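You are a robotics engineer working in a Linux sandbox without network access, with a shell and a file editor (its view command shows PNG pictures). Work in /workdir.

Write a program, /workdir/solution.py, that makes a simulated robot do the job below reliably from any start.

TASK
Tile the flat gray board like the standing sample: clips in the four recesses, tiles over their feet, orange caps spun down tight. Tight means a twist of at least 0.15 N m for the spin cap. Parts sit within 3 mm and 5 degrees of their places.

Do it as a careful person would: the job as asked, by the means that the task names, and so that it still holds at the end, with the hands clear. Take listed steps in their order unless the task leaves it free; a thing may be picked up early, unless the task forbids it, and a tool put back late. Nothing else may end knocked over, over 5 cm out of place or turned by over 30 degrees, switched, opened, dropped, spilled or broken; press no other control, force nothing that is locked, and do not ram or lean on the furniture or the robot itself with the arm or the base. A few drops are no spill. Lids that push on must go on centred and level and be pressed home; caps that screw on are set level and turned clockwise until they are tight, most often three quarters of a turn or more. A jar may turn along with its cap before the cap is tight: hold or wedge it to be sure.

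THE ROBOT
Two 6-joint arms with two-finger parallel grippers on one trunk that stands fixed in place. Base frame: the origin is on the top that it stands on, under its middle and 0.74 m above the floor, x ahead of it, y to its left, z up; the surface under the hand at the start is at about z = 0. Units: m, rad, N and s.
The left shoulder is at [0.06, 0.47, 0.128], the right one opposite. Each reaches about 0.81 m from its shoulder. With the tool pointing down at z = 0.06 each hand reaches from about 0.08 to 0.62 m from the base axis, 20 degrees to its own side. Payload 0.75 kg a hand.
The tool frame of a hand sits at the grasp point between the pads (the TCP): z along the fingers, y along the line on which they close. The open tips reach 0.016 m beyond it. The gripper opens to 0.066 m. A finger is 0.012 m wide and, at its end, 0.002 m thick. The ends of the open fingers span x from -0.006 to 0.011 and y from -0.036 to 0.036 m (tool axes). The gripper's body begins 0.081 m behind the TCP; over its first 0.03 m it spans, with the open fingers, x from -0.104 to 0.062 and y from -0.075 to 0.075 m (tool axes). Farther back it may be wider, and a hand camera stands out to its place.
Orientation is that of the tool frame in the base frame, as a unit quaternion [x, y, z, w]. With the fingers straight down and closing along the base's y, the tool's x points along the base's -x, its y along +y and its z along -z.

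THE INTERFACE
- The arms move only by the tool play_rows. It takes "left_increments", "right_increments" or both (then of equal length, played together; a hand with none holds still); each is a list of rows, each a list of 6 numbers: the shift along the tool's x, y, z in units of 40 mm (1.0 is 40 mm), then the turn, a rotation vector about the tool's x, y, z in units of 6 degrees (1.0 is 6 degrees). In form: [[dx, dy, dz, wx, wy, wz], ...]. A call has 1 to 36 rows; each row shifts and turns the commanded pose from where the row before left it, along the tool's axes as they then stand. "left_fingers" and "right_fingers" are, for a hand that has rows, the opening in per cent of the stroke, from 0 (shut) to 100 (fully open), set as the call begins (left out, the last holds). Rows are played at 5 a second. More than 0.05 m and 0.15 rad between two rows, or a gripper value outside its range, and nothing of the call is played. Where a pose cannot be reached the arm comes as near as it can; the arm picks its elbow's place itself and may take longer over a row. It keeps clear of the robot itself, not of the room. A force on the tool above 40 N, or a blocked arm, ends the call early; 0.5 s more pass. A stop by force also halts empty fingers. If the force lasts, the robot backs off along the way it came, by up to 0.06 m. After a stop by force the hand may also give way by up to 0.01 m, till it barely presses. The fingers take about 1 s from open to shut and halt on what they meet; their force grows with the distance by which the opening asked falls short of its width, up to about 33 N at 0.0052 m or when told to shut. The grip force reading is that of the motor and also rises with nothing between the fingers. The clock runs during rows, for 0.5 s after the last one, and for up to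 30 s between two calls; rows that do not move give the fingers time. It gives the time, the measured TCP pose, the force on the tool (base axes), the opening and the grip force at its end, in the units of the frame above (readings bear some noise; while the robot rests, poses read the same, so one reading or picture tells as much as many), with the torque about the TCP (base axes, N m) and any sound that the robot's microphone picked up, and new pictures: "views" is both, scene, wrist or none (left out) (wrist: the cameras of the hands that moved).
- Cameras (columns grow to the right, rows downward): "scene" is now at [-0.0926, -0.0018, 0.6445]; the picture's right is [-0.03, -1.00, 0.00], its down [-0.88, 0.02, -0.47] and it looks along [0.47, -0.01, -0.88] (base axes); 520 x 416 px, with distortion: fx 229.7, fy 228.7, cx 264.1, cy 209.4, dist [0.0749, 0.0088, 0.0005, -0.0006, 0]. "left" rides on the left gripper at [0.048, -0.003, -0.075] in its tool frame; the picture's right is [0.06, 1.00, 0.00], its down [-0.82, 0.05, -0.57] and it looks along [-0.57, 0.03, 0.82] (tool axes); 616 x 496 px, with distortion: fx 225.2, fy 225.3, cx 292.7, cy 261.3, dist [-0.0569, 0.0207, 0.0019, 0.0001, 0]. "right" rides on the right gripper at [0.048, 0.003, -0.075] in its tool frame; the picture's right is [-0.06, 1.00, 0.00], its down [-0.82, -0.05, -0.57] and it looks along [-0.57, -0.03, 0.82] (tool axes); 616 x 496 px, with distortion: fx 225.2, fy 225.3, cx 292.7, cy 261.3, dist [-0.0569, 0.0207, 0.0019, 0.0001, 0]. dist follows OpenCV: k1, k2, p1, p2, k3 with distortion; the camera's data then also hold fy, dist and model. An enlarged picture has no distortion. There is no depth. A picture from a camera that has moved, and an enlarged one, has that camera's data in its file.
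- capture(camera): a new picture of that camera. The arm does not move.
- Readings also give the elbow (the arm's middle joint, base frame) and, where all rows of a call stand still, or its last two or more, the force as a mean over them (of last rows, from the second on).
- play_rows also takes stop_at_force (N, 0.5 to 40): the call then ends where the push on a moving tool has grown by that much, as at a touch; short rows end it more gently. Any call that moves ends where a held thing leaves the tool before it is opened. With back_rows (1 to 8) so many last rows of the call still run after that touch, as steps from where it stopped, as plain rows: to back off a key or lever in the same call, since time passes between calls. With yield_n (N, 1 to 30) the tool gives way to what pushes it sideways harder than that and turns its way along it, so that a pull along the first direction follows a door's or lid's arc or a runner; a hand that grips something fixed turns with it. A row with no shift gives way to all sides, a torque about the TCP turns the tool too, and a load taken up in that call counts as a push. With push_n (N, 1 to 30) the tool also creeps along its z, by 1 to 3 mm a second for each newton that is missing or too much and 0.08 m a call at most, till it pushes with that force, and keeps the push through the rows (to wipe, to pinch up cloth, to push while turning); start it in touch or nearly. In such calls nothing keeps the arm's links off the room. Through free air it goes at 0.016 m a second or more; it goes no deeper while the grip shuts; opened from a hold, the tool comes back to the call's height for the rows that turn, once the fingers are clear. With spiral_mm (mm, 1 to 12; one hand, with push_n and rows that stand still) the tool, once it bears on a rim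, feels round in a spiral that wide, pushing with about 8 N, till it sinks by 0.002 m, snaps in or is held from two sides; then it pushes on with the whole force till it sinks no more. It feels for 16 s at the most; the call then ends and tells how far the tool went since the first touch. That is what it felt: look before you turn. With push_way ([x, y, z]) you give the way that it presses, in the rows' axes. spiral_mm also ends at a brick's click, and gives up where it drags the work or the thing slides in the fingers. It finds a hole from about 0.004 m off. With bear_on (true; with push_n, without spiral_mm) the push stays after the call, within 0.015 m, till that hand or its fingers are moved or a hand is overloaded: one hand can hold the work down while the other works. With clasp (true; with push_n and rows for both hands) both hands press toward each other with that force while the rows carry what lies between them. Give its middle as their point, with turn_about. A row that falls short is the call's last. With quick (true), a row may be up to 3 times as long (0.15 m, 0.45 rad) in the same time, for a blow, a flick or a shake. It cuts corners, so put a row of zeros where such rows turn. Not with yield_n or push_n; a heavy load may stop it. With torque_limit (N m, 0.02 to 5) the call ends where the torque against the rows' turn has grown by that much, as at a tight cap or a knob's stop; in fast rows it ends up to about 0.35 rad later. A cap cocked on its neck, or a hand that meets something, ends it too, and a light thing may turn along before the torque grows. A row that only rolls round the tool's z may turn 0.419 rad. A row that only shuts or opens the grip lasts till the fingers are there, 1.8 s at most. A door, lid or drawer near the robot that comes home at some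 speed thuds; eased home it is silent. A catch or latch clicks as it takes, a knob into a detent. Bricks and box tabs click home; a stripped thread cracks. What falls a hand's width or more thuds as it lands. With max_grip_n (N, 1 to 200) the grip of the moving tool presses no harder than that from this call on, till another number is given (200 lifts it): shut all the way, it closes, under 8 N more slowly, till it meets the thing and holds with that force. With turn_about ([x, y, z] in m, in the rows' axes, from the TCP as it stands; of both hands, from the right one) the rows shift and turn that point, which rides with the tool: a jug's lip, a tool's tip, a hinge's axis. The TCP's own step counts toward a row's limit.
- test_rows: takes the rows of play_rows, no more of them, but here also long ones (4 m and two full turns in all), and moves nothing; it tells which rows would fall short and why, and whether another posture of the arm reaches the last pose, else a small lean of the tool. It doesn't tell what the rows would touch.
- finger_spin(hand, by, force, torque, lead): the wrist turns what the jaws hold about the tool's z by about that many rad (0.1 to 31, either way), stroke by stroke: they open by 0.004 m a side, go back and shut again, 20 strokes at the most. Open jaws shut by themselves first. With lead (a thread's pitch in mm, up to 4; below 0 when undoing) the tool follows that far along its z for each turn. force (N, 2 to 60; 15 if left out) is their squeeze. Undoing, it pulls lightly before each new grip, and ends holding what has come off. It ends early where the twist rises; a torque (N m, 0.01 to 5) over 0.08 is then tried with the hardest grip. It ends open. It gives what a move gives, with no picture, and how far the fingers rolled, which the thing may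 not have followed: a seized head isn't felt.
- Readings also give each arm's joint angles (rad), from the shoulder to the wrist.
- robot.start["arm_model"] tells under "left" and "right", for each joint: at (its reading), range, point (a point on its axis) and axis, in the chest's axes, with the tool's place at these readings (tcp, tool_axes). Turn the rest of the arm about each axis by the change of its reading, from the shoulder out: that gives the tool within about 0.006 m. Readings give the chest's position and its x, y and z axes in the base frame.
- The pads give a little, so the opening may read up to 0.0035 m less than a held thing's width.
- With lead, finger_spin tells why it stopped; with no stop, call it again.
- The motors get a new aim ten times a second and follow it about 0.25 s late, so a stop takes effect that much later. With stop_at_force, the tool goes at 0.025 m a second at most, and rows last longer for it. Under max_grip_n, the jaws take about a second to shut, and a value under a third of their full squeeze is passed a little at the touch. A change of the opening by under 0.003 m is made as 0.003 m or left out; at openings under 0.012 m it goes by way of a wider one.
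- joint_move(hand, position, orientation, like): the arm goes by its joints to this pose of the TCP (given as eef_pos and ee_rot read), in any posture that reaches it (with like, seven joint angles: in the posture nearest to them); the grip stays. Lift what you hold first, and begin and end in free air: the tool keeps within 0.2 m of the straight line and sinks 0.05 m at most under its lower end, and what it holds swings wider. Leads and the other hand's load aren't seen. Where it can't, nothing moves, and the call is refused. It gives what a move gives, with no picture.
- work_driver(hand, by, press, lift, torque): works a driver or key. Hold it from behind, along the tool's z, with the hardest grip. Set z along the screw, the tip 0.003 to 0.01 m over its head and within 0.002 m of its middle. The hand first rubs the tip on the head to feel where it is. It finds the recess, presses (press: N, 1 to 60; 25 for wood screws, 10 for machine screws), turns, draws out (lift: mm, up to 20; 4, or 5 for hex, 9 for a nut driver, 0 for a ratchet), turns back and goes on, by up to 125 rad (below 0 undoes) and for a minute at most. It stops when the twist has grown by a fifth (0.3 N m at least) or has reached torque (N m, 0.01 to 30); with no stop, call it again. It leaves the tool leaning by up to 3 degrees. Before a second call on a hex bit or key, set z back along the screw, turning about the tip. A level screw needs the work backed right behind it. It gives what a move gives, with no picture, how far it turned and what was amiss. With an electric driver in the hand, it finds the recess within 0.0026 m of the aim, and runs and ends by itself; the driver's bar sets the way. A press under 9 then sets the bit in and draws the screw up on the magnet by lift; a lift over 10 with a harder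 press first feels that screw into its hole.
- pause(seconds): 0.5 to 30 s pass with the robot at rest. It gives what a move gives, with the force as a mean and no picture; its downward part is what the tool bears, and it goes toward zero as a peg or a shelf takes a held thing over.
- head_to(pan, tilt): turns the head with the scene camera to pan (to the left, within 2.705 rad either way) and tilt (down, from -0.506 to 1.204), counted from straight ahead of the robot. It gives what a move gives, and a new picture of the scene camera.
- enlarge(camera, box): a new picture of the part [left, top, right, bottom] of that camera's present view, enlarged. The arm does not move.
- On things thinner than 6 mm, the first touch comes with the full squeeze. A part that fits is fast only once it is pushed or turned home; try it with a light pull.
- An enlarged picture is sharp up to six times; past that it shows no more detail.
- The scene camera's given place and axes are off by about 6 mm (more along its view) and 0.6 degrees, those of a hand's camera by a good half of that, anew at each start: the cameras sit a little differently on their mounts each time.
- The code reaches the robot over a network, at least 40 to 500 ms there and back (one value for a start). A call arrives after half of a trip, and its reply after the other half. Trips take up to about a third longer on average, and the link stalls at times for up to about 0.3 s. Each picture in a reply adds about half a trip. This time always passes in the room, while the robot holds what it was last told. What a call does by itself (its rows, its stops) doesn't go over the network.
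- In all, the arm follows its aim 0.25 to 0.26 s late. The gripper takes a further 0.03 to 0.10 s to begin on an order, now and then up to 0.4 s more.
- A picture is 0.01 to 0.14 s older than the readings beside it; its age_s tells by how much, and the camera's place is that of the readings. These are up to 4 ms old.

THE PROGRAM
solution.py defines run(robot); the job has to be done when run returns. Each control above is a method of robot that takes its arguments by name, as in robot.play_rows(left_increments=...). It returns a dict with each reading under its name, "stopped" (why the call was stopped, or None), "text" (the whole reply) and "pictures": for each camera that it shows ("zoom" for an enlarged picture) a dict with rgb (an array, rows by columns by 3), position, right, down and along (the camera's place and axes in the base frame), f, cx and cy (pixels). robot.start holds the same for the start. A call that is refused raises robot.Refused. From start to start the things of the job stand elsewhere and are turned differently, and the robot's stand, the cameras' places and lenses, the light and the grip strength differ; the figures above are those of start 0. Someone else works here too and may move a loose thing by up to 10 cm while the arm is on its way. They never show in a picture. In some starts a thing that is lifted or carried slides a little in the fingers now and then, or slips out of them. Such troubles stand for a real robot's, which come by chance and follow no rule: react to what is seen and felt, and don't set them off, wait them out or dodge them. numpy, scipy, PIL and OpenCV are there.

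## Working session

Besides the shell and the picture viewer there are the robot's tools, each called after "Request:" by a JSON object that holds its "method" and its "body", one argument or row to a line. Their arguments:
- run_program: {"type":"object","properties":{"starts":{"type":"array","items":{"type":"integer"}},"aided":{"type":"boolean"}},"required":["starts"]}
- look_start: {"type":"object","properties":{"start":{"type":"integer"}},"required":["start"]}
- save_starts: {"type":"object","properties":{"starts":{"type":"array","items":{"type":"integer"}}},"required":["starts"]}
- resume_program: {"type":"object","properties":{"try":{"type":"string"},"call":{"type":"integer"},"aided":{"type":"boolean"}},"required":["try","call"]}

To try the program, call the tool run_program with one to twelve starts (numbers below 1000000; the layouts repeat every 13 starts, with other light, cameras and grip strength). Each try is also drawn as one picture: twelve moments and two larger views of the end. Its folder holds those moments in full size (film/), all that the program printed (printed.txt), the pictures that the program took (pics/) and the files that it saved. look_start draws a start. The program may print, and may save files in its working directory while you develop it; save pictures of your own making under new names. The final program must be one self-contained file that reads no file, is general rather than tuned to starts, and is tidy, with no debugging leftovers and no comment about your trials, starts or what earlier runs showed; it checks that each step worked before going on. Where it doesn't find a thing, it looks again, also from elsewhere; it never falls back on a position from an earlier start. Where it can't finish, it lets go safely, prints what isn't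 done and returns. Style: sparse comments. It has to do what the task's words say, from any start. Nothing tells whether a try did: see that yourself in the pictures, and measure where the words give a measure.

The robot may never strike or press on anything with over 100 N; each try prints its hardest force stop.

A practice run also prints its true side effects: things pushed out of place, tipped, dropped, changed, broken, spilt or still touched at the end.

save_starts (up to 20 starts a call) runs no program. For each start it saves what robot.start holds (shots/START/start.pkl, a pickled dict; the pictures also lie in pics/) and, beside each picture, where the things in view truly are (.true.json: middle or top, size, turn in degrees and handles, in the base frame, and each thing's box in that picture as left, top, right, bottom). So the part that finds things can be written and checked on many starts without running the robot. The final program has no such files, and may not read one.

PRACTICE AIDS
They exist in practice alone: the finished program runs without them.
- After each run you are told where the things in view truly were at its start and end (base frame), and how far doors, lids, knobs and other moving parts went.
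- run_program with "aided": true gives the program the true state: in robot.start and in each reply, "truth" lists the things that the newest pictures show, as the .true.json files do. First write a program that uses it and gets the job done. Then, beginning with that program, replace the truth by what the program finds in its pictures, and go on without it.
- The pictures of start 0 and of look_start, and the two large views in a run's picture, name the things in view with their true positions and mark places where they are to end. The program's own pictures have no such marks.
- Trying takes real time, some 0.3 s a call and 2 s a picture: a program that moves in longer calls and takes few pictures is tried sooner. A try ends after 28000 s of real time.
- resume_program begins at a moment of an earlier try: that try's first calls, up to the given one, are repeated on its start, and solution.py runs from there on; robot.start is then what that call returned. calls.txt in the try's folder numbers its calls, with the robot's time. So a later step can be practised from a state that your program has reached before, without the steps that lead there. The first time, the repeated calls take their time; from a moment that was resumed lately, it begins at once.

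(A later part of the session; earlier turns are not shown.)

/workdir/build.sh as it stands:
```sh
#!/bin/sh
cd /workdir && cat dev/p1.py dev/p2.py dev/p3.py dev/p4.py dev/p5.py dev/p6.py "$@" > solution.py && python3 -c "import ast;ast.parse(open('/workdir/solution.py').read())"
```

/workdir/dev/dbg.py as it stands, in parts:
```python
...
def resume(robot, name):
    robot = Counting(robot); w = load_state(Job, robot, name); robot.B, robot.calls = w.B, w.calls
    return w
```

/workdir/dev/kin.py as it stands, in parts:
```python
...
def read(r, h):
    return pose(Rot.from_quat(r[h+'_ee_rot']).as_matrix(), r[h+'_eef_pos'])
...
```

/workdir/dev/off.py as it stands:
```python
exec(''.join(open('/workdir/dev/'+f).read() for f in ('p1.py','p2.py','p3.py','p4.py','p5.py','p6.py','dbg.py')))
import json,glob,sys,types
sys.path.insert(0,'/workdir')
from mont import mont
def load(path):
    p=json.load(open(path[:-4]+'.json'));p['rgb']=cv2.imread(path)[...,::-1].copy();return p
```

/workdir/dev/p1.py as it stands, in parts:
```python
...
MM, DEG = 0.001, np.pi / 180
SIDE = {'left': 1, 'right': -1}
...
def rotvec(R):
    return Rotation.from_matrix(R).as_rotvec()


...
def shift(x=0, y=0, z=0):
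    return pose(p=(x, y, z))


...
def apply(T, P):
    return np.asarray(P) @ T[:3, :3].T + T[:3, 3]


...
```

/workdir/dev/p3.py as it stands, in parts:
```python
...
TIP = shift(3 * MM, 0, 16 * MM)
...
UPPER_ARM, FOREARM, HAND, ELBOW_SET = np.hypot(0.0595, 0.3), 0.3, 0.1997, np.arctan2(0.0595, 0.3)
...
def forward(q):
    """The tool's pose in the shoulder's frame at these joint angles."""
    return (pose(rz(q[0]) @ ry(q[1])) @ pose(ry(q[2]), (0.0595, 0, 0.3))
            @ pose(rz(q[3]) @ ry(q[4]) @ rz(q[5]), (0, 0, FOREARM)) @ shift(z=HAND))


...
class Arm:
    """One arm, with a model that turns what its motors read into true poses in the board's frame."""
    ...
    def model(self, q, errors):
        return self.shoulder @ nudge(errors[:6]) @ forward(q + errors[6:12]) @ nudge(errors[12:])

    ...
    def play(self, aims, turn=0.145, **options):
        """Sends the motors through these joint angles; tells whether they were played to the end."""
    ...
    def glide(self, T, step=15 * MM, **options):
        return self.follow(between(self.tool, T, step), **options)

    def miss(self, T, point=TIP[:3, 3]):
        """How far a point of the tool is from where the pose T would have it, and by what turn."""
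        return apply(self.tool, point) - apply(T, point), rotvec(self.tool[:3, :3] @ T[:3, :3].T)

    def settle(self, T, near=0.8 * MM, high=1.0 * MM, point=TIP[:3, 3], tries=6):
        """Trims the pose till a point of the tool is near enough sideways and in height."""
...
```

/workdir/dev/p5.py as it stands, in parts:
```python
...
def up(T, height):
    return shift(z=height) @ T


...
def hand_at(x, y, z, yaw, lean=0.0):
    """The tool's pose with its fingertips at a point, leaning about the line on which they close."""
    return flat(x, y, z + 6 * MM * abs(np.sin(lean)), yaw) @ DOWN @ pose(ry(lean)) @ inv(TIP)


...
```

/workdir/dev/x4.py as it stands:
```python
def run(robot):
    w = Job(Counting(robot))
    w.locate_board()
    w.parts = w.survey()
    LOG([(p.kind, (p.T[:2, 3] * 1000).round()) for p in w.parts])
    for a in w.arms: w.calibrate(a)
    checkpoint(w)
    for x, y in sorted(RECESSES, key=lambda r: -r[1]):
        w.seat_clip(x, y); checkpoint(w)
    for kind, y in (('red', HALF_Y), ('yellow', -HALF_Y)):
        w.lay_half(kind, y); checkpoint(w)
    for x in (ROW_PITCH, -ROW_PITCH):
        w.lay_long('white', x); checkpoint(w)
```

```bash
cd /workdir && cut -c1-200 runs/016_start1/log.txt
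```

```text
    glid r c333 t 460.2 [ 32.22 -70.63  55.61] [ 1.02 -0.03  5.61  0.33 -0.38 -0.05] F [ 0.1 -0.6  0.9] w 25.3 
    lowered r c336 t 462.8 [ 30.7  -70.94  48.41] [-0.5  -0.34 -1.59 -0.36 -0.1   0.03] F [-0.8 -1.4  0.8] w 25.3 
    glid r c337 t 463.8 [ 30.37 -71.06  38.54] [-0.83 -0.46  1.54 -0.22  0.09 -0.02] F [-0.1 -0.9  9.6] w 25.3 
    lowered r c339 t 465.5 [ 31.17 -69.85  38.05] [-0.03  0.75  1.05  0.24 -0.04 -0.13] F [ 0.   0.6 12.9] w 25.3 
        yellow[0,-59,21,](1, 0) white[61,0,21,](1, 0) white[-63,-1,21,](0, 0) clip[-32,-70,35,](0, 0) clip[31,-69,34,](0, 1) cap[31,-69,50,](-7, 1)
    turned r c342 t 470.7 [ 31.37 -68.49  47.77]  F [-1.4 -2.6  6.2] w 25.3 
        lead [  1.69  11.42  13.41  -1.52 -10.68   9.36] q [ 956.45  563.5  1302.66  -30.78 1271.23 2587.18] tq [0.02, 0.0, 0.05]
    opened r c343 t 472.8 [ 31.77 -69.07  48.25]  F [ 0.9  0.2 -0.2] w 36.3 
        lead [  1.5   10.62  16.47   2.15 -15.74   6.76] q [ 956.64  564.3  1299.6   -34.45 1276.29 2589.77] tq [-0.03, 0.04, 0.01]
        yellow[0,-59,21,](1, 0) white[61,0,21,](1, 0) white[-63,-1,21,](0, 0) clip[-32,-70,35,](0, 0) clip[31,-69,35,](0, 0) cap[31,-69,50,](19, 0)
    back r c346 t 476.6 [ 30.35 -70.99  40.36]  F [-0.5 -0.9  0.8] w 36.3 
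    turned r c348 t 485.8 [ 30.12 -71.03  36.67]  F [ 0.  -0.2  5.6] w 33.8 
        lead [ 1.7   9.16  4.07  0.77  1.01 10.56] q [ 956.43  573.97 1323.34  -33.07 1250.65 2585.82] tq [0.13, -0.06, 0.0]
    opened r c349 t 487.8 [ 30.54 -71.16  36.95]  F [0.9 1.1 0.4] w 35.9 
        lead [ 1.69  8.69  5.91  2.81 -0.81  7.12] q [ 956.44  574.44 1321.5   -35.1  1252.47 2589.25] tq [-0.05, 0.08, -0.01]
        yellow[-1,-59,21,](0, 0) white[61,0,21,](1, 0) white[-63,-1,21,](0, 0) clip[-32,-70,35,](0, 0) clip[30,-70,35,](-3, 0) cap[30,-70,48,](-18, 0)
    back r c352 t 491.7 [ 30.89 -71.26  33.77]  F [1.1 2.  0.3] w 36.1 
    turned r c354 t 500.8 [ 29.32 -70.72  30.59]  F [-0.5  0.2  5.9] w 34.0 
        lead [ 0.99 10.16  6.67 -1.57  7.21  6.72] q [ 957.15  581.6  1331.44  -30.72 1236.61 2593.33] tq [0.13, -0.09, -0.02]
    opened r c355 t 502.8 [ 29.84 -70.55  30.68]  F [-0.6  0.5  0.6] w 36.1 
        lead [ 0.8   8.43 10.02  0.47  5.12  3.08] q [ 957.34  583.32 1328.09  -32.76 1238.7  2596.97] tq [0.01, 0.0, 0.05]
        yellow[-1,-59,21,](0, 0) white[61,0,21,](1, 0) white[-63,-1,21,](0, 0) clip[-32,-70,35,](0, 0) clip[30,-71,35,](0, 0) cap[30,-71,46,](7, 0)
    back r c358 t 506.8 [ 29.23 -71.55  26.88]  F [0.2 1.4 1.4] w 36.3 
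    !! c360 play_rows stopped in row 14 (right hand): the torque grew by the amount asked; the commanded pose is now the measured one ["right joints allow a turn about the tool's z of: [3.665, -2.269]
    turned r c360 t 512.6 [ 29.2  -70.13  26.08]  F [-0.4 -0.2 -1.7] w 33.8 stopped in row 14 (right hand): the torque grew by the amount asked; the commanded pose is now the measured one
        lead [0. 0. 0. 0. 0. 0.] q [ 960.27  589.99 1332.63  -33.08 1228.59 -730.9 ] tq [0.09, -0.06, -0.04]
        yellow[-1,-60,21,](0, 0) white[62,0,21,](1, 0) white[-63,-1,21,](0, 0) clip[-32,-70,35,](0, 0) clip[29,-71,35,](0, 0) cap[29,-71,47,](81, 1)
CHECKPOINT 362 512.6 cpu 1
```

```bash
cd /workdir && cat >> dev/dbg.py <<'E'
MOVES = []
_play = Arm.play
def _logged(self, aims, *a, **k):
    before = (self.aim.copy(), self.q.copy(), self.sag.copy())
    ok = _play(self, aims, *a, **k)
    r = self.reply; h = self.hand
    with open('moves.pkl', 'ab') as f:
        pickle.dump(dict(hand=h, call=self.robot.calls, before=before, aims=np.array(aims), aim=self.aim, q=self.q, F=r[h + '_ft_force'], M=r[h + '_torque'], mean=r.get(h + '_mean force'), held=self.held and self.held.kind, opening=self.opening, t=r['t'], ok=ok), f)
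    return ok
Arm.play = _logged
E
./build.sh dev/dbg.py dev/x4.py
```

```text
(no output)
```

Request:
{"method": "run_program", "body": {
  "starts": [9,12],
  "aided": true
}}

```text
start 9: the program crashed; ended at 381 s after 242 calls; force stops 0; side effects: none; picture: runs/017_start9/film.png
truly, at the start (base frame, m): red half tile middle [0.285, -0.409, 0.005], turned 178.0 degrees; yellow half tile middle [0.195, -0.218, 0.005], turned -21.0 degrees; white long tile middle [0.129, 0.287, 0.005], turned 13.0 degrees; white long tile middle [0.443, 0.362, 0.005], turned -69.0 degrees; leveling clip middle [0.183, -0.085, 0.022], turned -45.0 degrees; leveling clip middle [0.427, -0.554, 0.022], turned 167.0 degrees; leveling clip middle [0.523, -0.419, 0.022], turned 124.0 degrees; leveling clip middle [0.451, -0.334, 0.022], turned -116.0 degrees; spin cap middle [0.454, 0.071, 0.013], turned -120.0 degrees; spin cap middle [0.356, -0.192, 0.013], turned 72.0 degrees; spin cap middle [0.451, -0.185, 0.013], turned 147.0 degrees; spin cap middle [0.453, -0.272, 0.013], turned 71.0 degrees; green half tile middle [0.255, -0.315, 0.005], turned 0.0 degrees; grey long tile middle [0.325, 0.31, 0.005], turned -90.0 degrees
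truly, at the end (base frame, m): red half tile middle [0.321, 0.062, 0.021], turned -90.0 degrees; yellow half tile middle [0.321, -0.062, 0.021], turned 90.0 degrees; white long tile middle [0.129, 0.287, 0.005], turned 13.0 degrees; white long tile middle [0.443, 0.362, 0.005], turned -69.0 degrees; leveling clip middle [0.351, 0.071, 0.035], turned -90.0 degrees; leveling clip middle [0.288, 0.07, 0.035], turned 90.0 degrees; leveling clip middle [0.288, -0.071, 0.035], turned -90.0 degrees; leveling clip middle [0.352, -0.07, 0.035], turned -90.0 degrees; spin cap middle [0.454, 0.071, 0.013], turned -120.0 degrees; spin cap middle [0.356, -0.192, 0.013], turned 72.0 degrees; spin cap middle [0.451, -0.185, 0.013], turned 147.0 degrees; spin cap middle [0.453, -0.272, 0.013], turned 71.0 degrees; green half tile middle [0.255, -0.315, 0.005], turned 0.0 degrees; grey long tile middle [0.325, 0.31, 0.005], turned -90.0 degrees
Traceback (most recent call last):
  File "solution.py", line 1334, in run
    w.lay_long('white', x); checkpoint(w)
    ~~~~~~~~~~^^^^^^^^^^^^
  File "solution.py", line 1179, in lay_long
    arm, grip, place = self.fetch(kind, shift(x + 10 * MM * np.sign(x), 0, BOARD_TOP))
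                       ~~~~~~~~~~^^^^^^^^^^^^^^^^^^^^^^^^^^^^^^^^^^^^^^^^^^^^^^^^^^^^^
  File "solution.py", line 1099, in fetch
    raise Trouble(f'no {kind} part can be got at')
<run_path>.Trouble: no white part can be got at

start 12: the program crashed; ended at 198 s after 103 calls; force stops 0; side effects: none; picture: runs/017_start12/film.png
truly, at the start (base frame, m): red half tile middle [0.274, -0.429, 0.005], turned -179.0 degrees; yellow half tile middle [0.234, -0.219, 0.005], turned -7.0 degrees; white long tile middle [0.086, 0.243, 0.005], turned 119.0 degrees; white long tile middle [0.534, 0.35, 0.005], turned 158.0 degrees; leveling clip middle [0.18, -0.068, 0.022], turned -139.0 degrees; leveling clip middle [0.397, -0.179, 0.022], turned 136.0 degrees; leveling clip middle [0.346, -0.243, 0.022], turned 3.0 degrees; leveling clip middle [0.561, -0.264, 0.022], turned 160.0 degrees; spin cap middle [0.401, -0.412, 0.013], turned 122.0 degrees; spin cap middle [0.46, -0.118, 0.013], turned -19.0 degrees; spin cap middle [0.474, -0.178, 0.013], turned 99.0 degrees; spin cap middle [0.556, -0.358, 0.013], turned -110.0 degrees; green half tile middle [0.255, -0.315, 0.005], turned 0.0 degrees; grey long tile middle [0.325, 0.31, 0.005], turned -90.0 degrees
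truly, at the end (base frame, m): red half tile middle [0.274, -0.429, 0.005], turned -179.0 degrees; yellow half tile middle [0.234, -0.219, 0.005], turned -7.0 degrees; white long tile middle [0.086, 0.243, 0.005], turned 119.0 degrees; white long tile middle [0.534, 0.35, 0.005], turned 158.0 degrees; leveling clip middle [0.351, 0.069, 0.035], turned -90.0 degrees; leveling clip middle [0.397, -0.179, 0.022], turned 136.0 degrees; leveling clip middle [0.288, 0.071, 0.035], turned 90.0 degrees; leveling clip middle [0.599, -0.338, 0.022], turned 164.0 degrees; spin cap middle [0.401, -0.412, 0.013], turned 122.0 degrees; spin cap middle [0.46, -0.118, 0.013], turned -19.0 degrees; spin cap middle [0.474, -0.178, 0.013], turned 99.0 degrees; spin cap middle [0.556, -0.358, 0.013], turned -110.0 degrees; grey long tile middle [0.325, 0.31, 0.005], turned -90.0 degrees; green half tile middle [0.255, -0.315, 0.005], turned 0.0 degrees
Traceback (most recent call last):
  File "solution.py", line 1330, in run
    w.seat_clip(x, y); checkpoint(w)
    ~~~~~~~~~~~^^^^^^
  File "solution.py", line 1111, in seat_clip
    arm, grip, place = self.fetch('clip', shift(x + 0.3 * MM * np.sign(x), y, floor))
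                       ~~~~~~~~~~^^^^^^^^^^^^^^^^^^^^^^^^^^^^^^^^^^^^^^^^^^^^^^^^^^^^
  File "solution.py", line 1095, in fetch
    self.pick(part, arm, grip)
    ~~~~~~~~~^^^^^^^^^^^^^^^^^
  File "solution.py", line 1027, in pick
    raise Trouble(f'a {part.kind} part is no longer in its place')
<run_path>.Trouble: a clip part is no longer in its place
```

```bash
cd /workdir && cat > tmp/k1.py <<'E'
exec(open('/workdir/dev/off.py').read())
def loadm(f):
    out=[]
    with open(f,'rb') as h:
        while True:
            try: out.append(pickle.load(h))
            except EOFError: return out
def jac(q):
    T=forward(q); J=np.zeros((6,6))
    for j in range(6):
        d=np.zeros(6); d[j]=1e-5; T2=forward(q+d)
        J[:3,j]=(T2[:3,3]-T[:3,3])/1e-5; J[3:,j]=rotvec(T2[:3,:3]@T[:3,:3].T)/1e-5
    return J
if __name__=='__main__':
  for run in sys.argv[1:]:
    M=loadm(f'runs/{run}/moves.pkl')
    for hand in SIDE:
        m=[x for x in M if x['hand']==hand and x['ok']]
        if len(m)<25: continue
        lead=np.array([x['aim']-x['q'] for x in m]); tau=np.array([-jac(x['q']).T@np.r_[x['F'],x['M']] for x in m]); Q=np.array([x['q'] for x in m])
        print(run,hand,len(m))
        for j in range(6):
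            A=np.c_[tau[:,j],np.ones(len(m))]
            if j in(1,2): A=np.c_[A,np.sin(Q[:,1]+ELBOW_SET),np.sin(Q[:,1]+Q[:,2])]
            c=np.linalg.lstsq(A,lead[:,j],rcond=None)[0]; r=lead[:,j]-A@c
            print(' j',j,'k %.0f'%(1/c[0]),'c',c[1:]*1000,'lead sd %.1f'%(lead[:,j].std()*1000),'res %.2f'%(r.std()*1000),'tau pct',np.percentile(tau[:,j],[2,15,50,85,98]))
E
python3 tmp/k1.py 017_start9 017_start12
```

```text
017_start9 left 29
 j 0 k -1471 c [-4.49] lead sd 5.8 res 5.81 tau pct [-0.35 -0.18  0.05  0.24  0.44]
 j 1 k 203 c [-10.05  11.15  -0.03] lead sd 12.3 res 11.25 tau pct [-1.01 -0.54 -0.1   0.68  1.77]
 j 2 k 149 c [-10.01  14.93   0.47] lead sd 9.4 res 6.64 tau pct [-1.65 -1.11  0.49  1.04  1.7 ]
 j 3 k -340 c [2.8] lead sd 7.4 res 7.38 tau pct [-0.15 -0.08  0.03  0.12  0.15]
 j 4 k -2457 c [-0.09] lead sd 6.5 res 6.52 tau pct [-1.19 -0.78  0.3   0.85  1.02]
 j 5 k 29 c [-3.55] lead sd 7.2 res 7.19 tau pct [-0.04 -0.02 -0.    0.02  0.05]
017_start9 right 168
 j 0 k 1736 c [-0.63] lead sd 3.0 res 2.98 tau pct [-0.69 -0.3  -0.02  0.23  0.51]
 j 1 k 319 c [ 35.17  -3.3  -48.78] lead sd 12.6 res 11.33 tau pct [-1.66 -0.79 -0.1   0.48  4.27]
 j 2 k 234 c [ 3.12  8.93 -5.21] lead sd 8.2 res 6.44 tau pct [-1.93 -1.11 -0.03  1.26  2.75]
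 j 3 k 114 c [3.02] lead sd 5.6 res 5.49 tau pct [-0.3  -0.13 -0.    0.1   0.21]
 j 4 k -1049 c [-3.06] lead sd 6.0 res 5.96 tau pct [-1.2  -0.65  0.03  0.81  1.35]
 j 5 k 32 c [-0.37] lead sd 4.1 res 3.99 tau pct [-0.05 -0.02  0.    0.02  0.05]
017_start12 left 42
 j 0 k -517 c [-2.71] lead sd 5.3 res 5.29 tau pct [-0.42 -0.27 -0.06  0.22  0.42]
 j 1 k 175 c [  7.15   1.28 -11.75] lead sd 14.1 res 13.48 tau pct [-1.06 -0.47 -0.03  0.62  2.31]
 j 2 k 170 c [ 31.22   8.32 -39.63] lead sd 9.1 res 6.32 tau pct [-1.42 -1.24  0.38  1.46  1.78]
 j 3 k 39 c [-0.96] lead sd 7.4 res 6.99 tau pct [-0.19 -0.11 -0.02  0.08  0.16]
 j 4 k -457 c [-1.1] lead sd 6.0 res 5.80 tau pct [-1.06 -0.85  0.11  0.94  1.6 ]
 j 5 k 17 c [-0.39] lead sd 7.0 res 6.89 tau pct [-0.04 -0.02 -0.    0.01  0.04]
017_start12 right 36
 j 0 k 497 c [0.42] lead sd 2.8 res 2.72 tau pct [-0.33 -0.24 -0.04  0.31  0.57]
 j 1 k 904 c [ 50.49 -16.69 -56.5 ] lead sd 13.6 res 11.72 tau pct [-1.3  -0.72 -0.23  0.6   1.97]
 j 2 k 369 c [ 21.83  18.76 -25.6 ] lead sd 9.0 res 6.89 tau pct [-1.9  -1.16  0.28  1.24  2.38]
 j 3 k 10863 c [1.69] lead sd 6.2 res 6.18 tau pct [-0.14 -0.08  0.02  0.09  0.14]
 j 4 k 4318 c [-7.34] lead sd 5.7 res 5.71 tau pct [-1.31 -0.78  0.21  0.97  1.8 ]
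 j 5 k -75 c [-2.27] lead sd 5.0 res 4.97 tau pct [-0.03 -0.02  0.    0.03  0.06]
```

```bash
cd /workdir && cat > tmp/k2.py <<'E'
__name__='x'
exec(open('/workdir/tmp/k1.py').read())
M=loadm('runs/017_start9/moves.pkl')
m=[x for x in M if x['hand']=='right']
for x in m[16:75]:
    J=jac(x['q']); tau=-J[:3].T@x['F']; a0,q0,s0=x['before']
    print('c%d n%2d'%(x['call'],len(x['aims'])),'dAim',('%7.1f'*3)%tuple((x['aim']-a0)[[1,2,4]]*1e3),' dq',('%7.1f'*3)%tuple((x['q']-q0)[[1,2,4]]*1e3),' lead',('%6.1f'*3)%tuple((x['aim']-x['q'])[[1,2,4]]*1e3),' tau %5.2f %5.2f'%(tau[1],tau[2]),'Fz %.1f'%x['F'][2],'q %.2f %.2f'%tuple(x['q'][1:3]),x['held'] or '','%.0f'%(x['opening']*1e3))
E
python3 tmp/k2.py
```

```text
c64 n 9 dAim   589.5 -307.1 -151.7  dq   571.7 -286.1 -151.0  lead    7.3 -17.1   2.7  tau  0.26 -0.79 Fz 0.8 q 0.23 1.66  40
c66 n 4 dAim    57.4   91.5 -144.3  dq    63.3   67.9 -133.1  lead    1.4   6.5  -8.5  tau  0.87  0.70 Fz 2.2 q 0.29 1.73  40
c68 n 2 dAim    42.5   48.7  -89.3  dq    43.6   45.1  -87.8  lead    0.3  10.1  -9.9  tau  0.50  0.33 Fz 1.3 q 0.34 1.77  40
c69 n 2 dAim     0.0    0.0    0.0  dq     0.6    1.0   -1.6  lead   -0.3   9.1  -8.3  tau  1.51  1.09 Fz 3.8 q 0.34 1.77  0
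c70 n 5 dAim  -118.2 -124.5  214.9  dq   -87.4 -112.3  205.9  lead  -31.1  -3.1   0.7  tau -0.91 -0.51 Fz -2.4 q 0.25 1.66 clip 0
c72 n32 dAim   593.6 -980.3  161.6  dq   557.6 -972.3  166.8  lead    4.9 -11.1  -4.5  tau -1.18 -1.87 Fz -1.9 q 0.81 0.69 clip 0
c73 n 4 dAim    18.8  161.8 -162.8  dq    19.3  154.7 -168.4  lead    4.4  -4.0   1.1  tau  0.79  0.55 Fz 1.3 q 0.83 0.84 clip 0
c75 n 1 dAim     7.4  -12.4    3.1  dq     7.2    4.2   -4.8  lead    4.6 -20.7   9.0  tau -0.33 -1.16 Fz 0.1 q 0.84 0.85 clip 0
c76 n 1 dAim     2.0  -10.6    6.7  dq     5.3  -17.5    7.7  lead    1.2 -13.8   8.0  tau -1.13 -2.03 Fz -1.0 q 0.84 0.83 clip 0
c77 n 1 dAim    -5.5    5.5   -0.1  dq     4.5   -9.6    9.6  lead   -8.8   1.4  -1.6  tau -0.71 -1.01 Fz -0.8 q 0.85 0.82 clip 0
c78 n 1 dAim    -5.3   10.1   -6.7  dq    -1.8    3.4   -3.4  lead  -12.3   8.0  -5.0  tau -0.40 -0.65 Fz -0.4 q 0.84 0.82 clip 0
c79 n 1 dAim    -4.0    7.5   -4.2  dq     3.5   -6.6    7.0  lead  -19.7  22.1 -16.2  tau -0.79 -1.44 Fz -0.7 q 0.85 0.82 clip 0
c80 n 1 dAim    -6.6   12.5   -9.5  dq    -0.5   18.6  -18.5  lead  -25.7  16.0  -7.1  tau  0.89  1.52 Fz 0.8 q 0.85 0.84 clip 0
c81 n 2 dAim     0.0    0.0    0.0  dq    -2.4    5.3   -5.5  lead  -23.4  10.7  -1.6  tau  0.69  1.09 Fz 0.7 q 0.84 0.84 clip 40
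c82 n 4 dAim    10.5 -188.6  190.8  dq     0.9 -163.3  178.3  lead  -13.8 -14.5  10.8  tau -0.67 -0.92 Fz -1.0 q 0.85 0.68  40
c84 n24 dAim  -581.2  936.8 -259.8  dq  -569.8  910.1 -239.6  lead  -25.2  12.2  -9.4  tau  0.12  1.65 Fz 0.1 q 0.28 1.59  40
c86 n 4 dAim    61.4   99.4 -149.9  dq    38.5   93.8 -148.0  lead   -2.3  17.8 -11.3  tau  0.40  0.15 Fz 1.0 q 0.31 1.68  40
c88 n 3 dAim    44.8   46.8  -86.7  dq    42.0   51.0  -84.8  lead    0.5  13.5 -13.2  tau  0.94  0.69 Fz 2.2 q 0.36 1.73  40
c89 n 1 dAim     4.5   -1.4   -5.7  dq     5.3    5.1  -17.6  lead   -0.2   7.0  -1.4  tau  0.84  0.70 Fz 1.9 q 0.36 1.74  40
c90 n 1 dAim     0.6   -5.2    7.5  dq     1.0   -0.5    1.0  lead   -0.7   2.3   5.1  tau -0.01 -0.30 Fz 0.2 q 0.36 1.74  40
c91 n 1 dAim    -0.2   -4.8    6.7  dq     0.4    1.6    7.6  lead   -1.3  -4.1   4.2  tau -0.46 -1.50 Fz -0.2 q 0.36 1.74  40
c92 n 1 dAim    -0.5   -6.0    1.0  dq     1.1   -7.3    5.2  lead   -2.9  -2.8   0.0  tau -0.49 -1.22 Fz -0.5 q 0.36 1.73  40
c93 n 2 dAim     0.0    0.0    0.0  dq     0.4   -0.6    0.2  lead   -3.3  -2.2  -0.2  tau  0.36  0.04 Fz 1.0 q 0.36 1.73  0
c94 n 5 dAim  -113.8 -118.3  211.6  dq   -88.2 -118.6  211.6  lead  -28.9  -1.8  -0.2  tau -0.90 -0.47 Fz -2.2 q 0.28 1.61 clip 0
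c96 n14 dAim   283.8 -427.6  163.7  dq   261.7 -430.7  164.9  lead   -6.8   1.3  -1.3  tau -0.62 -1.48 Fz -1.1 q 0.54 1.18 clip 0
c97 n 4 dAim    41.7  110.2 -140.9  dq    29.4  111.8 -139.5  lead    5.5  -0.3  -2.7  tau  0.60  0.40 Fz 1.2 q 0.57 1.29 clip 0
c99 n 1 dAim    19.0  -13.4   -5.5  dq    19.8   -2.6   -3.9  lead    4.7 -11.1  -4.3  tau -0.64 -1.53 Fz -0.6 q 0.59 1.29 clip 0
c100 n 1 dAim     1.3   -2.4   -5.9  dq    10.6  -16.3    1.7  lead   -4.5   2.8 -11.9  tau -0.71 -1.79 Fz -0.6 q 0.60 1.27 clip 0
c101 n 1 dAim    -6.1   10.6   -8.5  dq     0.3    2.0   -9.9  lead  -10.9  11.4 -10.5  tau  0.07  0.78 Fz -0.3 q 0.60 1.28 clip 0
c102 n 1 dAim    -7.5    7.3    2.0  dq    -4.4   10.7   -9.6  lead  -14.1   8.0   1.1  tau  0.67  1.13 Fz 0.9 q 0.59 1.29 clip 0
c103 n 1 dAim    -4.3   -0.7    9.2  dq    -1.2    1.5    1.6  lead  -17.1   5.8   8.6  tau  1.12  2.05 Fz 1.4 q 0.59 1.29 clip 0
c104 n 1 dAim    -3.3   -3.1    7.9  dq    -0.2    0.7   14.5  lead  -20.2   2.0   2.1  tau -0.30  0.48 Fz -1.0 q 0.59 1.29 clip 0
c105 n 1 dAim    -3.2   -2.4   -2.9  dq     0.9   -2.0    2.0  lead  -24.3   1.6  -2.8  tau -0.70 -0.13 Fz -1.6 q 0.59 1.29 clip 0
c106 n 1 dAim     1.1   10.2  -16.4  dq    -1.2    3.5  -14.7  lead  -21.9   8.3  -4.4  tau  0.18  1.20 Fz -0.3 q 0.59 1.29 clip 0
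c107 n 1 dAim     6.2    3.5   -5.3  dq    -1.6    3.8   -4.2  lead  -14.0   8.0  -5.6  tau  3.15  2.10 Fz 6.2 q 0.59 1.29 clip 0
c108 n 1 dAim     3.3    0.6   -2.2  dq    -1.3    2.9   -3.6  lead   -9.5   5.8  -4.2  tau -0.69 -1.02 Fz -1.0 q 0.59 1.30 clip 0
c109 n 1 dAim     4.2   -2.5    0.5  dq     0.0   -0.1   -0.3  lead   -5.3   3.3  -3.4  tau  0.16  0.13 Fz 0.3 q 0.59 1.30 clip 0
c110 n 1 dAim     0.7  -10.9   13.7  dq     0.4   -0.3   -0.1  lead   -5.0  -7.3  10.3  tau -0.02 -0.25 Fz 0.1 q 0.59 1.30 clip 0
c111 n 1 dAim     0.4  -10.7   13.8  dq     0.4  -14.7   22.6  lead   -5.0  -3.3   1.5  tau -0.59 -1.52 Fz -0.5 q 0.59 1.28 clip 0
c112 n 1 dAim    -0.1    0.1   -2.8  dq    -0.4    0.3    0.1  lead   -4.7  -3.5  -1.3  tau -0.37 -1.16 Fz -0.2 q 0.59 1.28 clip 0
c113 n 1 dAim     0.1   -0.3   -2.6  dq     1.3   -2.2    1.3  lead   -5.9  -1.5  -5.1  tau -0.20 -0.48 Fz -0.2 q 0.59 1.28 clip 0
c114 n 1 dAim     5.8   17.6  -17.5  dq     1.1    7.2  -18.4  lead   -1.2   8.9  -4.2  tau  0.60  0.36 Fz 1.2 q 0.59 1.29 clip 0
c115 n 1 dAim     3.6    3.4   -2.3  dq     1.4    0.5   -0.2  lead    1.0  11.8  -6.3  tau  4.44  2.81 Fz 8.8 q 0.59 1.29 clip 0
c116 n 1 dAim     2.6    3.0   -2.1  dq     0.3   -0.4    0.2  lead    3.4  15.2  -8.6  tau  4.27  2.30 Fz 8.7 q 0.59 1.29 clip 0
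c117 n 1 dAim     2.4    3.3   -2.2  dq    -1.5    2.9   -3.4  lead    7.2  15.6  -7.4  tau  6.47  3.48 Fz 13.2 q 0.59 1.29 clip 0
c118 n 1 dAim     3.5    1.2    0.3  dq     1.1   -1.6    1.1  lead    9.6  18.3  -8.3  tau  5.90  3.08 Fz 12.1 q 0.59 1.29 clip 0
c119 n 1 dAim   -15.5    0.4    9.2  dq     0.0    0.0    0.0  lead   -5.9  18.7   1.0  tau  4.01  3.41 Fz 7.4 q 0.59 1.29 clip 0
c120 n 1 dAim    -5.2    0.4    9.2  dq    -1.9    4.7    4.8  lead   -9.1  14.4   5.4  tau  0.31  0.54 Fz 0.4 q 0.59 1.29 clip 0
c121 n 1 dAim    -3.7   -5.3    5.6  dq     0.6    0.3    4.4  lead  -13.4   8.8   6.6  tau -1.83 -0.42 Fz -4.1 q 0.59 1.29 clip 0
c122 n 1 dAim    -4.2   -3.4    2.3  dq    -0.4   -1.4    4.6  lead  -17.2   6.9   4.3  tau  0.15  0.91 Fz -0.2 q 0.59 1.29 clip 0
c123 n 1 dAim    -3.9   -2.3   -1.2  dq    -0.2   -1.6   12.4  lead  -20.9   6.2  -9.2  tau -0.56 -0.07 Fz -1.3 q 0.59 1.29 clip 0
c124 n 1 dAim    -3.7   -1.1  -10.4  dq     0.6   -1.5   -9.6  lead  -25.2   6.5 -10.1  tau -0.49 -0.10 Fz -1.1 q 0.59 1.29 clip 0
c125 n 1 dAim     0.8   11.6  -15.2  dq    -0.7    3.4  -10.6  lead  -23.7  14.7 -14.7  tau  0.44  1.38 Fz 0.2 q 0.59 1.29 clip 0
c126 n 1 dAim     1.4    4.4   -7.2  dq    -0.7    4.6   -8.2  lead  -21.6  14.5 -13.8  tau  0.65  1.52 Fz 0.6 q 0.59 1.30 clip 0
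c127 n 1 dAim     5.7    1.0   -1.1  dq    -0.2    2.7   -8.3  lead  -15.6  12.8  -6.5  tau  0.38  0.79 Fz 0.4 q 0.59 1.30 clip 0
c128 n 1 dAim     6.2   -1.0    5.1  dq     0.5   -0.2    1.6  lead  -10.0  12.0  -3.0  tau -0.17 -0.15 Fz -0.3 q 0.59 1.30 clip 0
c129 n 2 dAim     0.0    0.0    0.0  dq     0.3   -0.4    2.1  lead  -10.2  12.4  -5.1  tau -0.45 -0.42 Fz -0.8 q 0.59 1.30 clip 40
c130 n 4 dAim   -65.7 -120.0  165.2  dq   -38.4 -115.4  165.6  lead  -37.6   7.7  -5.5  tau -0.87 -0.39 Fz -1.8 q 0.55 1.18  40
c132 n22 dAim  -105.2  158.5  -62.3  dq  -114.6  158.1  -64.6  lead  -28.2   8.2  -3.3  tau -0.25  1.20 Fz -0.7 q 0.44 1.34  40
```

```bash
cd /workdir && cat > tmp/k3.py <<'E'
exec(open('/workdir/dev/off.py').read())
np.set_printoptions(precision=2)
for f in sorted(glob.glob('runs/017_start9/state*.pkl'))[:7]:
    d=pickle.load(open(f,'rb')); a=d['A'][1]; r=a['reply']
    ja=np.array(r['right_joint angles'])[[0,1,3,4,5,6]]
    print(r['right_eef_pos'],r['right_ee_rot'],r['right_joint angles'],r['right_elbow'],(a['q']-ja)*1e3)
print([k for k in r if k!='truth'])
if r['pictures']: print({k:v for k,v in list(r['pictures'].values())[0].items() if k!='rgb'})
E
python3 tmp/k3.py
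```

```text
[0.3536, -0.0747, 0.1036] [-0.692, 0.721, -0.001, -0.029] [0.93, 0.552, 0.0, 1.183, 0.005, 1.464, -0.602] [0.1838, -0.303, 0.3522] [-1.07 -0.05  0.89  2.54 -0.67  0.15]
[0.2909, -0.0766, 0.1064] [-0.691, 0.722, -0.004, -0.029] [1.035, 0.419, 0.0, 1.395, 0.009, 1.388, -0.494] [0.15, -0.318, 0.3779] [ 1.56  0.4  -1.19 -0.92 -1.58  1.93]
[0.3228, 0.0376, 0.0815] [-0.695, 0.718, 0.035, 0.016] [1.073, 0.829, 0.0, 0.763, 0.056, 1.499, -0.466] [0.1848, -0.2401, 0.2869] [ 0.09 -0.63  0.67  1.35 -0.88 -1.85]
[0.3256, -0.0519, 0.0893] [-0.692, 0.722, -0.004, -0.021] [1.005, 0.562, 0.0, 1.213, 0.0, 1.41, -0.524] [0.173, -0.292, 0.3499] [-1.03 -0.09  1.85  2.23 -2.48 -0.81]
[0.2881, -0.0679, 0.0763] [-0.487, 0.868, -0.046, -0.082] [1.052, 0.562, 0.0, 1.272, 0.005, 1.497, 0.028] [0.1639, -0.288, 0.3499] [ 0.38 -1.11  0.64  0.6  -0.65  0.84]
[0.3082, -0.501, 0.2209] [0.093, 0.996, 0.006, -0.014] [-0.133, -0.34, 0.0, 1.946, 0.01, 1.566, 0.052] [0.0159, -0.4642, 0.431] [ 0.07 -0.26 -1.11  0.87 -0.6   1.06]
[0.2921, 0.0551, 0.0979] [0.719, 0.695, 0.015, -0.034] [1.136, 0.846, 0.0, 0.675, 0.052, 1.569, 2.74] [0.1711, -0.23, 0.2819] [ 0.31 -0.88  2.44  0.61 -2.43  2.21]
['stopped', 'text', 't', 'left_eef_pos', 'left_ee_rot', 'left_ft_force', 'left_torque', 'left_gripper_width', 'left_grip_force', 'left_joint angles', 'left_elbow', 'right_eef_pos', 'right_ee_rot', 'right_ft_force', 'right_torque', 'right_gripper_width', 'right_grip_force', 'right_joint angles', 'right_elbow', "right joints allow a turn about the tool's z of", 'chest position', 'chest axes', 'head pan, tilt', 'pictures']
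```

```bash
cd /workdir && grep -E "lowered|glid|TRUTH clip|fetch|!!" runs/017_start9/log.txt | cut -c1-125 | sed 's/  */ /g' | head -48
```

```text
 fetch clip [-136.86 -85.18 -0. ] left direct [31.3 70. 13. ] lean 7 y 0 cost 1.2
 glid l c58 t 151.0 [31.27 70.14 19.04] [-0.03 0.14 0.04 -0.04 -0.05 0.05] F [0. 0.8 2.2] w 1.2 
 lowered l c58 t 151.0 [31.27 70.14 19.04] [-0.03 0.14 0.04 -0.04 -0.05 0.05] F [0. 0.8 2.2] w 1.2 
 glid l c59 t 152.0 [30.97 70.32 13.54] [-0.33 0.32 0.54 0.03 -0.11 0.2 ] F [-0.2 -0.8 0.8] w 1.2 
 lowered l c59 t 152.0 [30.97 70.32 13.54] [-0.33 0.32 0.54 0.03 -0.11 0.2 ] F [-0.2 -0.8 0.8] w 1.2 
 TRUTH clip [31. 71. 35.] yaw 0 tilt 0 [0.013, 0.056] {} est [30.84 71.11 13.87] 0.1
 fetch clip [ 107.6 -555.08 -0. ] right direct [-31.3 70. 13. ] lean 7 y 0 cost 2.3
 lowered r c80 t 186.3 [-31.17 69.91 13.46] [ 0.13 -0.09 -5.54 -0.24 0.07 -0.04] F [2.2 5. 0.8] w 1.2 
 lowered r c80 t 186.3 [-31.17 69.91 13.46] [ 0.13 -0.09 0.46 -0.24 0.07 -0.04] F [2.2 5. 0.8] w 1.2 
 TRUTH clip [-32. 70. 35.] yaw 0 tilt 0 [0.013, 0.056] {} est [-31.37 70.63 13.81] 0.0
 fetch clip [ 131.63 -335.55 0. ] right direct [ 31.3 -70. 13. ] lean 0 y 0 cost 0.1
 glid r c99 t 214.4 [ 30.32 -72.65 18.15] [-0.98 -2.65 -0.85 -0.3 0.49 0.51] F [-3.3 -3.4 -0.6] w 1.2 
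 lowered r c105 t 220.5 [ 28.34 -70.68 16.15] [-2.96 -0.68 -2.85 -0.61 0.35 0.2 ] F [ 1.8 0. -1.6] w 1.2 
 lowered r c109 t 224.3 [ 31.86 -70.15 15.24] [ 0.56 -0.15 2.24 0.27 -0.08 0.12] F [-0.4 0.5 0.3] w 1.2 
 lowered r c113 t 228.1 [ 31.91 -70.58 19.3 ] [-0.29 -0.58 0.3 -0.21 0.09 -0.29] F [-1. -1.1 -0.2] w 1.2 
 glid r c114 t 229.1 [ 33.36 -69.26 16.66] [ 1.16 0.74 3.66 0.26 -0.25 0.2 ] F [-0.1 0.2 1.2] w 1.2 
 lowered r c118 t 233.0 [ 32.8 -68.89 15.66] [ 0.6 1.11 2.66 0.18 -0.32 0.2 ] F [-0.6 -0.7 12.1] w 1.2 
 lowered r c124 t 238.8 [ 29.15 -71.1 16.26] [-1.25 -1.1 -2.74 -0.45 0.34 0.03] F [ 0.6 0.4 -1.1] w 1.2 
 lowered r c128 t 242.7 [ 31.32 -69.32 13.76] [ 0.92 0.68 0.76 0.27 -0.24 -0.2 ] F [-0.4 0. -0.3] w 1.2 
 TRUTH clip [ 31. -69. 35.] yaw 0 tilt 0 [0.013, 0.056] {} est [ 31.17 -69.73 14.09] -0.0
 fetch clip [ 204.26 -420.79 -0. ] right direct [-31.3 -70. 13. ] lean 0 y 0 cost 0.1
 glid r c147 t 271.1 [-32.94 -68.67 21.14] [-1.64 1.33 2.14 0.51 0.04 -0.06] F [-0.4 0.3 1.6] w 1.2 
 lowered r c153 t 277.0 [-30.89 -70.66 16.89] [ 0.41 -0.66 -2.11 -0.22 0.14 -0.06] F [ 0.9 1.8 -0.9] w 1.2 
 lowered r c157 t 280.8 [-31.53 -70.98 13.6 ] [-0.23 -0.98 0.6 0.02 0.05 -0.05] F [-1.7 -2.3 0.2] w 1.2 
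 TRUTH clip [-32. -71. 35.] yaw 0 tilt 0 [0.013, 0.056] {} est [-31.53 -70.87 13.83] -0.1
 fetch red [ -34.33 -408.74 0. ] right direct [-0.26 61. 16. ] lean 7 y 18 cost 2.7
 lowered r c178 t 310.6 [-0.15 60.49 58.46] [ 0.11 -0.51 -0.54 -0.3 -0.16 -0.01] F [ 0.1 0.3 -3.2] w 57.3 
 glid r c179 t 311.6 [-0.34 60.75 55.03] [-0.07 -0.25 3.03 -0.14 -0.17 -0. ] F [ 2.4 6.1 -0.8] w 57.3 
 lowered r c180 t 312.6 [-1.17 60.53 50.77] [-0.91 -0.47 -1.23 -0.21 0.09 -0.15] F [ 2.7 6.3 -0.7] w 57.3 
 glid r c181 t 314.1 [-0.15 62.59 30.79] [ 0.11 1.59 9.79 0.51 -0.18 -0.07] F [-0.7 0.9 0. ] w 57.3 
 lowered r c185 t 318.0 [ 0.13 60.32 20.02] [ 0.39 -0.68 -0.98 -0.3 0.15 0.04] F [-0.7 -3.4 -1.2] w 57.3 
 lowered r c193 t 325.2 [-1.13 60.12 17.46] [-0.87 -0.88 -1.54 -0.28 0.13 -0.11] F [-0.6 -2.2 -2. ] w 57.3 
 lowered r c197 t 329.1 [ 0.8 61.22 17.36] [ 1.06 0.22 1.36 0.35 -0.24 0.27] F [2. 4.1 6.1] w 57.3 
 fetch yellow [-125.08 -217.8 0. ] right direct [ -0.18 -61. 16. ] lean 0 y -18 cost 1.7
 glid r c217 t 355.9 [ -0.21 -59.86 61.11] [-0.03 1.14 2.11 0.18 0.24 0.11] F [-2.4 -4.4 -2.2] w 57.3 
 lowered r c223 t 361.7 [ 0.48 -61.84 57.63] [ 0.67 -0.84 -1.37 -0.14 -0.08 -0.11] F [-0.2 0.2 -1.2] w 57.3 
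 lowered r c226 t 364.6 [ -0.56 -61.13 53.02] [-0.38 -0.13 1.02 0.18 0.08 0.13] F [ 0.3 -0.8 0.1] w 57.3 
 glid r c227 t 366.2 [ -0.88 -61.29 21.43] [-0.7 -0.29 0.43 0.03 0.09 -0.41] F [-0.3 0.4 0.7] w 57.3 
 lowered r c227 t 366.2 [ -0.88 -61.29 21.43] [-0.7 -0.29 0.43 0.03 0.09 -0.41] F [-0.3 0.4 0.7] w 57.3 
 lowered r c235 t 373.7 [ -1.5 -60.86 18.07] [-1.32 0.14 -0.93 0.09 0.15 -0.04] F [-0.4 1.8 -3.2] w 57.3 
 lowered r c239 t 377.5 [ 1.49 -60.81 17.79] [ 1.67 0.19 1.79 0.24 -0.34 0.05] F [-0.3 0.5 -2.3] w 57.3 
```

```bash
cd /workdir && cat > dev/x6.py <<'E'
def jacob(arm, point):
    T = arm.tool; J = np.zeros((6, 6))
    for j, d in enumerate(np.eye(6) * 1e-4):
        B = arm.fix @ arm.model(arm.q + d, arm.errors)
        J[:, j] = np.r_[apply(B, point) - apply(T, point), rotvec(B[:3, :3] @ T[:3, :3].T)] / 1e-4
    return J
def trim(arm, T, mode, high, point=TIP[:3, 3]):
    move, turn = arm.miss(T, point)
    e = np.r_[move[:2], move[2] * (abs(move[2]) > high), turn]
    W = 1 / np.array([.3e-3, .3e-3, .6e-3, .8 * DEG, .8 * DEG, .15 * DEG])
    D = 1 / np.array([3e-3, 1.5e-3, 12e-3, 15e-3, 15e-3, 50e-3])
    J = jacob(arm, point) * W[:, None]
    step = -np.linalg.solve(J.T @ J + np.diag(D ** 2), J.T @ (e * W))
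    step[abs(step) < 0.0015] = 0
    lead = arm.aim - arm.q
    if step[1] == 0: lead[1] = arm.sag[1]
    if mode == 'B':
        arm.play([arm.q + lead + step])
    elif mode == 'C':
        arm.play([arm.q + lead + step + np.sign(step) * [0.001, 0.008, 0.005, 0.002, 0.002, 0.002] * (step * (lead - arm.sag) < 0)])
    elif mode == 'D':
        goal = arm.q + step + np.where(step == 0, lead, arm.sag + np.sign(step) * [0.001, 0.010, 0.005, 0.002, 0.002, 0.002])
        arm.play([goal - np.sign(step) * [0.006, 0, 0.0, 0.022, 0.022, 0], goal])
    elif mode == 'E':
        goal = arm.q + lead + step
        w = np.array([0, 0, 0, 0, 0, 0.04])
        arm.play([goal + w, goal - w, goal])
def run(robot):
    w = resume(robot, '/workdir/runs/012_start1/state42.pkl')
    arm = w.arms[1]; rng = np.random.default_rng(1); out = []
    for k in range(40):
        mode = 'ABCDE'[k % 5]
        if k % 5 == 0: spot = (rng.uniform(-.06, .04), rng.uniform(-.08, .03), rng.choice([-90, 90]) * DEG)
        T = hand_at(spot[0], spot[1], 0.05, spot[2])
        arm.glide(shift(rng.uniform(-.03, .0), rng.uniform(-.04, .0), 0.05) @ T)
        arm.glide(up(T, 0.01)); arm.glide(up(T, 0.001))
        rows = [np.r_[arm.miss(T)[0] * 1000, arm.miss(T)[1] / DEG]]
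        for i in range(6):
            if mode == 'A': arm.settle(T, 0.01 * MM, 1.5 * MM, tries=1)
            else: trim(arm, T, mode, 1.5 * MM)
            rows.append(np.r_[arm.miss(T)[0] * 1000, arm.miss(T)[1] / DEG])
        out.append((mode, np.array(rows)))
    pickle.dump(out, open('out.pkl', 'wb'))
E
./build.sh dev/dbg.py dev/x6.py
cat > tmp/s1.py <<'E'
import pickle,sys,numpy as np
np.set_printoptions(precision=2,suppress=True,linewidth=200)
out=pickle.load(open(sys.argv[1]+'/out.pkl','rb'))
for m in sorted({o[0] for o in out}):
    R=np.array([o[1] for o in out if o[0]==m]); lat=abs(R[...,:2]).max(-1)
    good=(lat<.6)&(abs(R[...,2])<1.5)
    print(m,'lat',np.sqrt((lat**2).mean(0)),'z',np.sqrt((R[...,2]**2).mean(0)),'tilt %.2f'%abs(R[:,2:,3:5]).max(),'first',[int(g.argmax()) if g.any() else 9 for g in good])
E
```

```text
(no output)
```

Request:
{"method": "resume_program", "body": {
  "try": "012_start1",
  "call": 42,
  "aided": true
}}

```text
start 1: the program ran to its end; ended at 494 s after 360 calls; force stops 1, the hardest at 46 N; side effects: none; picture: runs/018_start1/film.png
truly, at the start (base frame, m): red half tile middle [0.376, -0.382, 0.005], turned -105.0 degrees; yellow half tile middle [0.202, -0.225, 0.005], turned 10.0 degrees; white long tile middle [0.114, 0.221, 0.005], turned -115.0 degrees; white long tile middle [0.521, 0.301, 0.005], turned -118.0 degrees; leveling clip middle [0.373, -0.153, 0.022], turned -91.0 degrees; leveling clip middle [0.463, -0.083, 0.022], turned 103.0 degrees; leveling clip middle [0.317, -0.199, 0.022], turned 124.0 degrees; leveling clip middle [0.41, -0.199, 0.022], turned 118.0 degrees; spin cap middle [0.563, -0.229, 0.013], turned -165.0 degrees; spin cap middle [0.183,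 -0.034, 0.013], turned -14.0 degrees; spin cap middle [0.42, -0.262, 0.013], turned 47.0 degrees; spin cap middle [0.456, -0.481, 0.013], turned 101.0 degrees; green half tile middle [0.255, -0.315, 0.005], turned 0.0 degrees; grey long tile middle [0.325, 0.31, 0.005], turned -90.0 degrees
truly, at the end (base frame, m): red half tile middle [0.376, -0.382, 0.005], turned -105.0 degrees; yellow half tile middle [0.202, -0.225, 0.005], turned 10.0 degrees; white long tile middle [0.114, 0.221, 0.005], turned -115.0 degrees; white long tile middle [0.521, 0.301, 0.005], turned -118.0 degrees; leveling clip middle [0.373, -0.153, 0.022], turned -91.0 degrees; leveling clip middle [0.463, -0.083, 0.022], turned 103.0 degrees; leveling clip middle [0.317, -0.199, 0.022], turned 124.0 degrees; leveling clip middle [0.41, -0.199, 0.022], turned 118.0 degrees; spin cap middle [0.183, -0.034, 0.013], turned -14.0 degrees; spin cap middle [0.42, -0.262, 0.013], turned 47.0 degrees; green half tile middle [0.255, -0.315, 0.005], turned 0.0 degrees; grey long tile middle [0.325, 0.31, 0.005], turned -90.0 degrees
```

```bash
cd /workdir && python3 tmp/s1.py runs/018_start1
```

```text
A lat [26.18 22.72 19.73 18.96 18.94 18.29 16.98] z [ 4.19  6.32  9.3  12.   11.97 11.66 11.62] tilt 13.96 first [1, 9, 9, 9, 9, 9, 5, 1]
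B lat [13.52 13.43 13.36 13.43 13.47 13.53 13.48] z [11.28 11.07 11.01 11.02 10.9  10.86 10.85] tilt 12.18 first [1, 1, 9, 2, 9, 2, 4, 9]
C lat [ 9.89  9.77  9.78  9.89  9.97 10.22 10.26] z [10.27 10.18 10.06 10.14 10.    9.92  9.9 ] tilt 15.15 first [1, 2, 9, 1, 9, 9, 1, 2]
D lat [7.65 7.82 7.93 8.41 8.37 8.46 8.96] z [9.64 9.57 9.55 9.48 9.41 9.33 9.4 ] tilt 16.99 first [0, 1, 9, 0, 9, 0, 1, 4]
E lat [9.03 9.15 9.13 9.27 9.4  9.68 9.68] z [8.96 8.87 8.87 8.86 8.88 8.87 8.82] tilt 17.38 first [0, 0, 9, 0, 9, 9, 3, 1]
```

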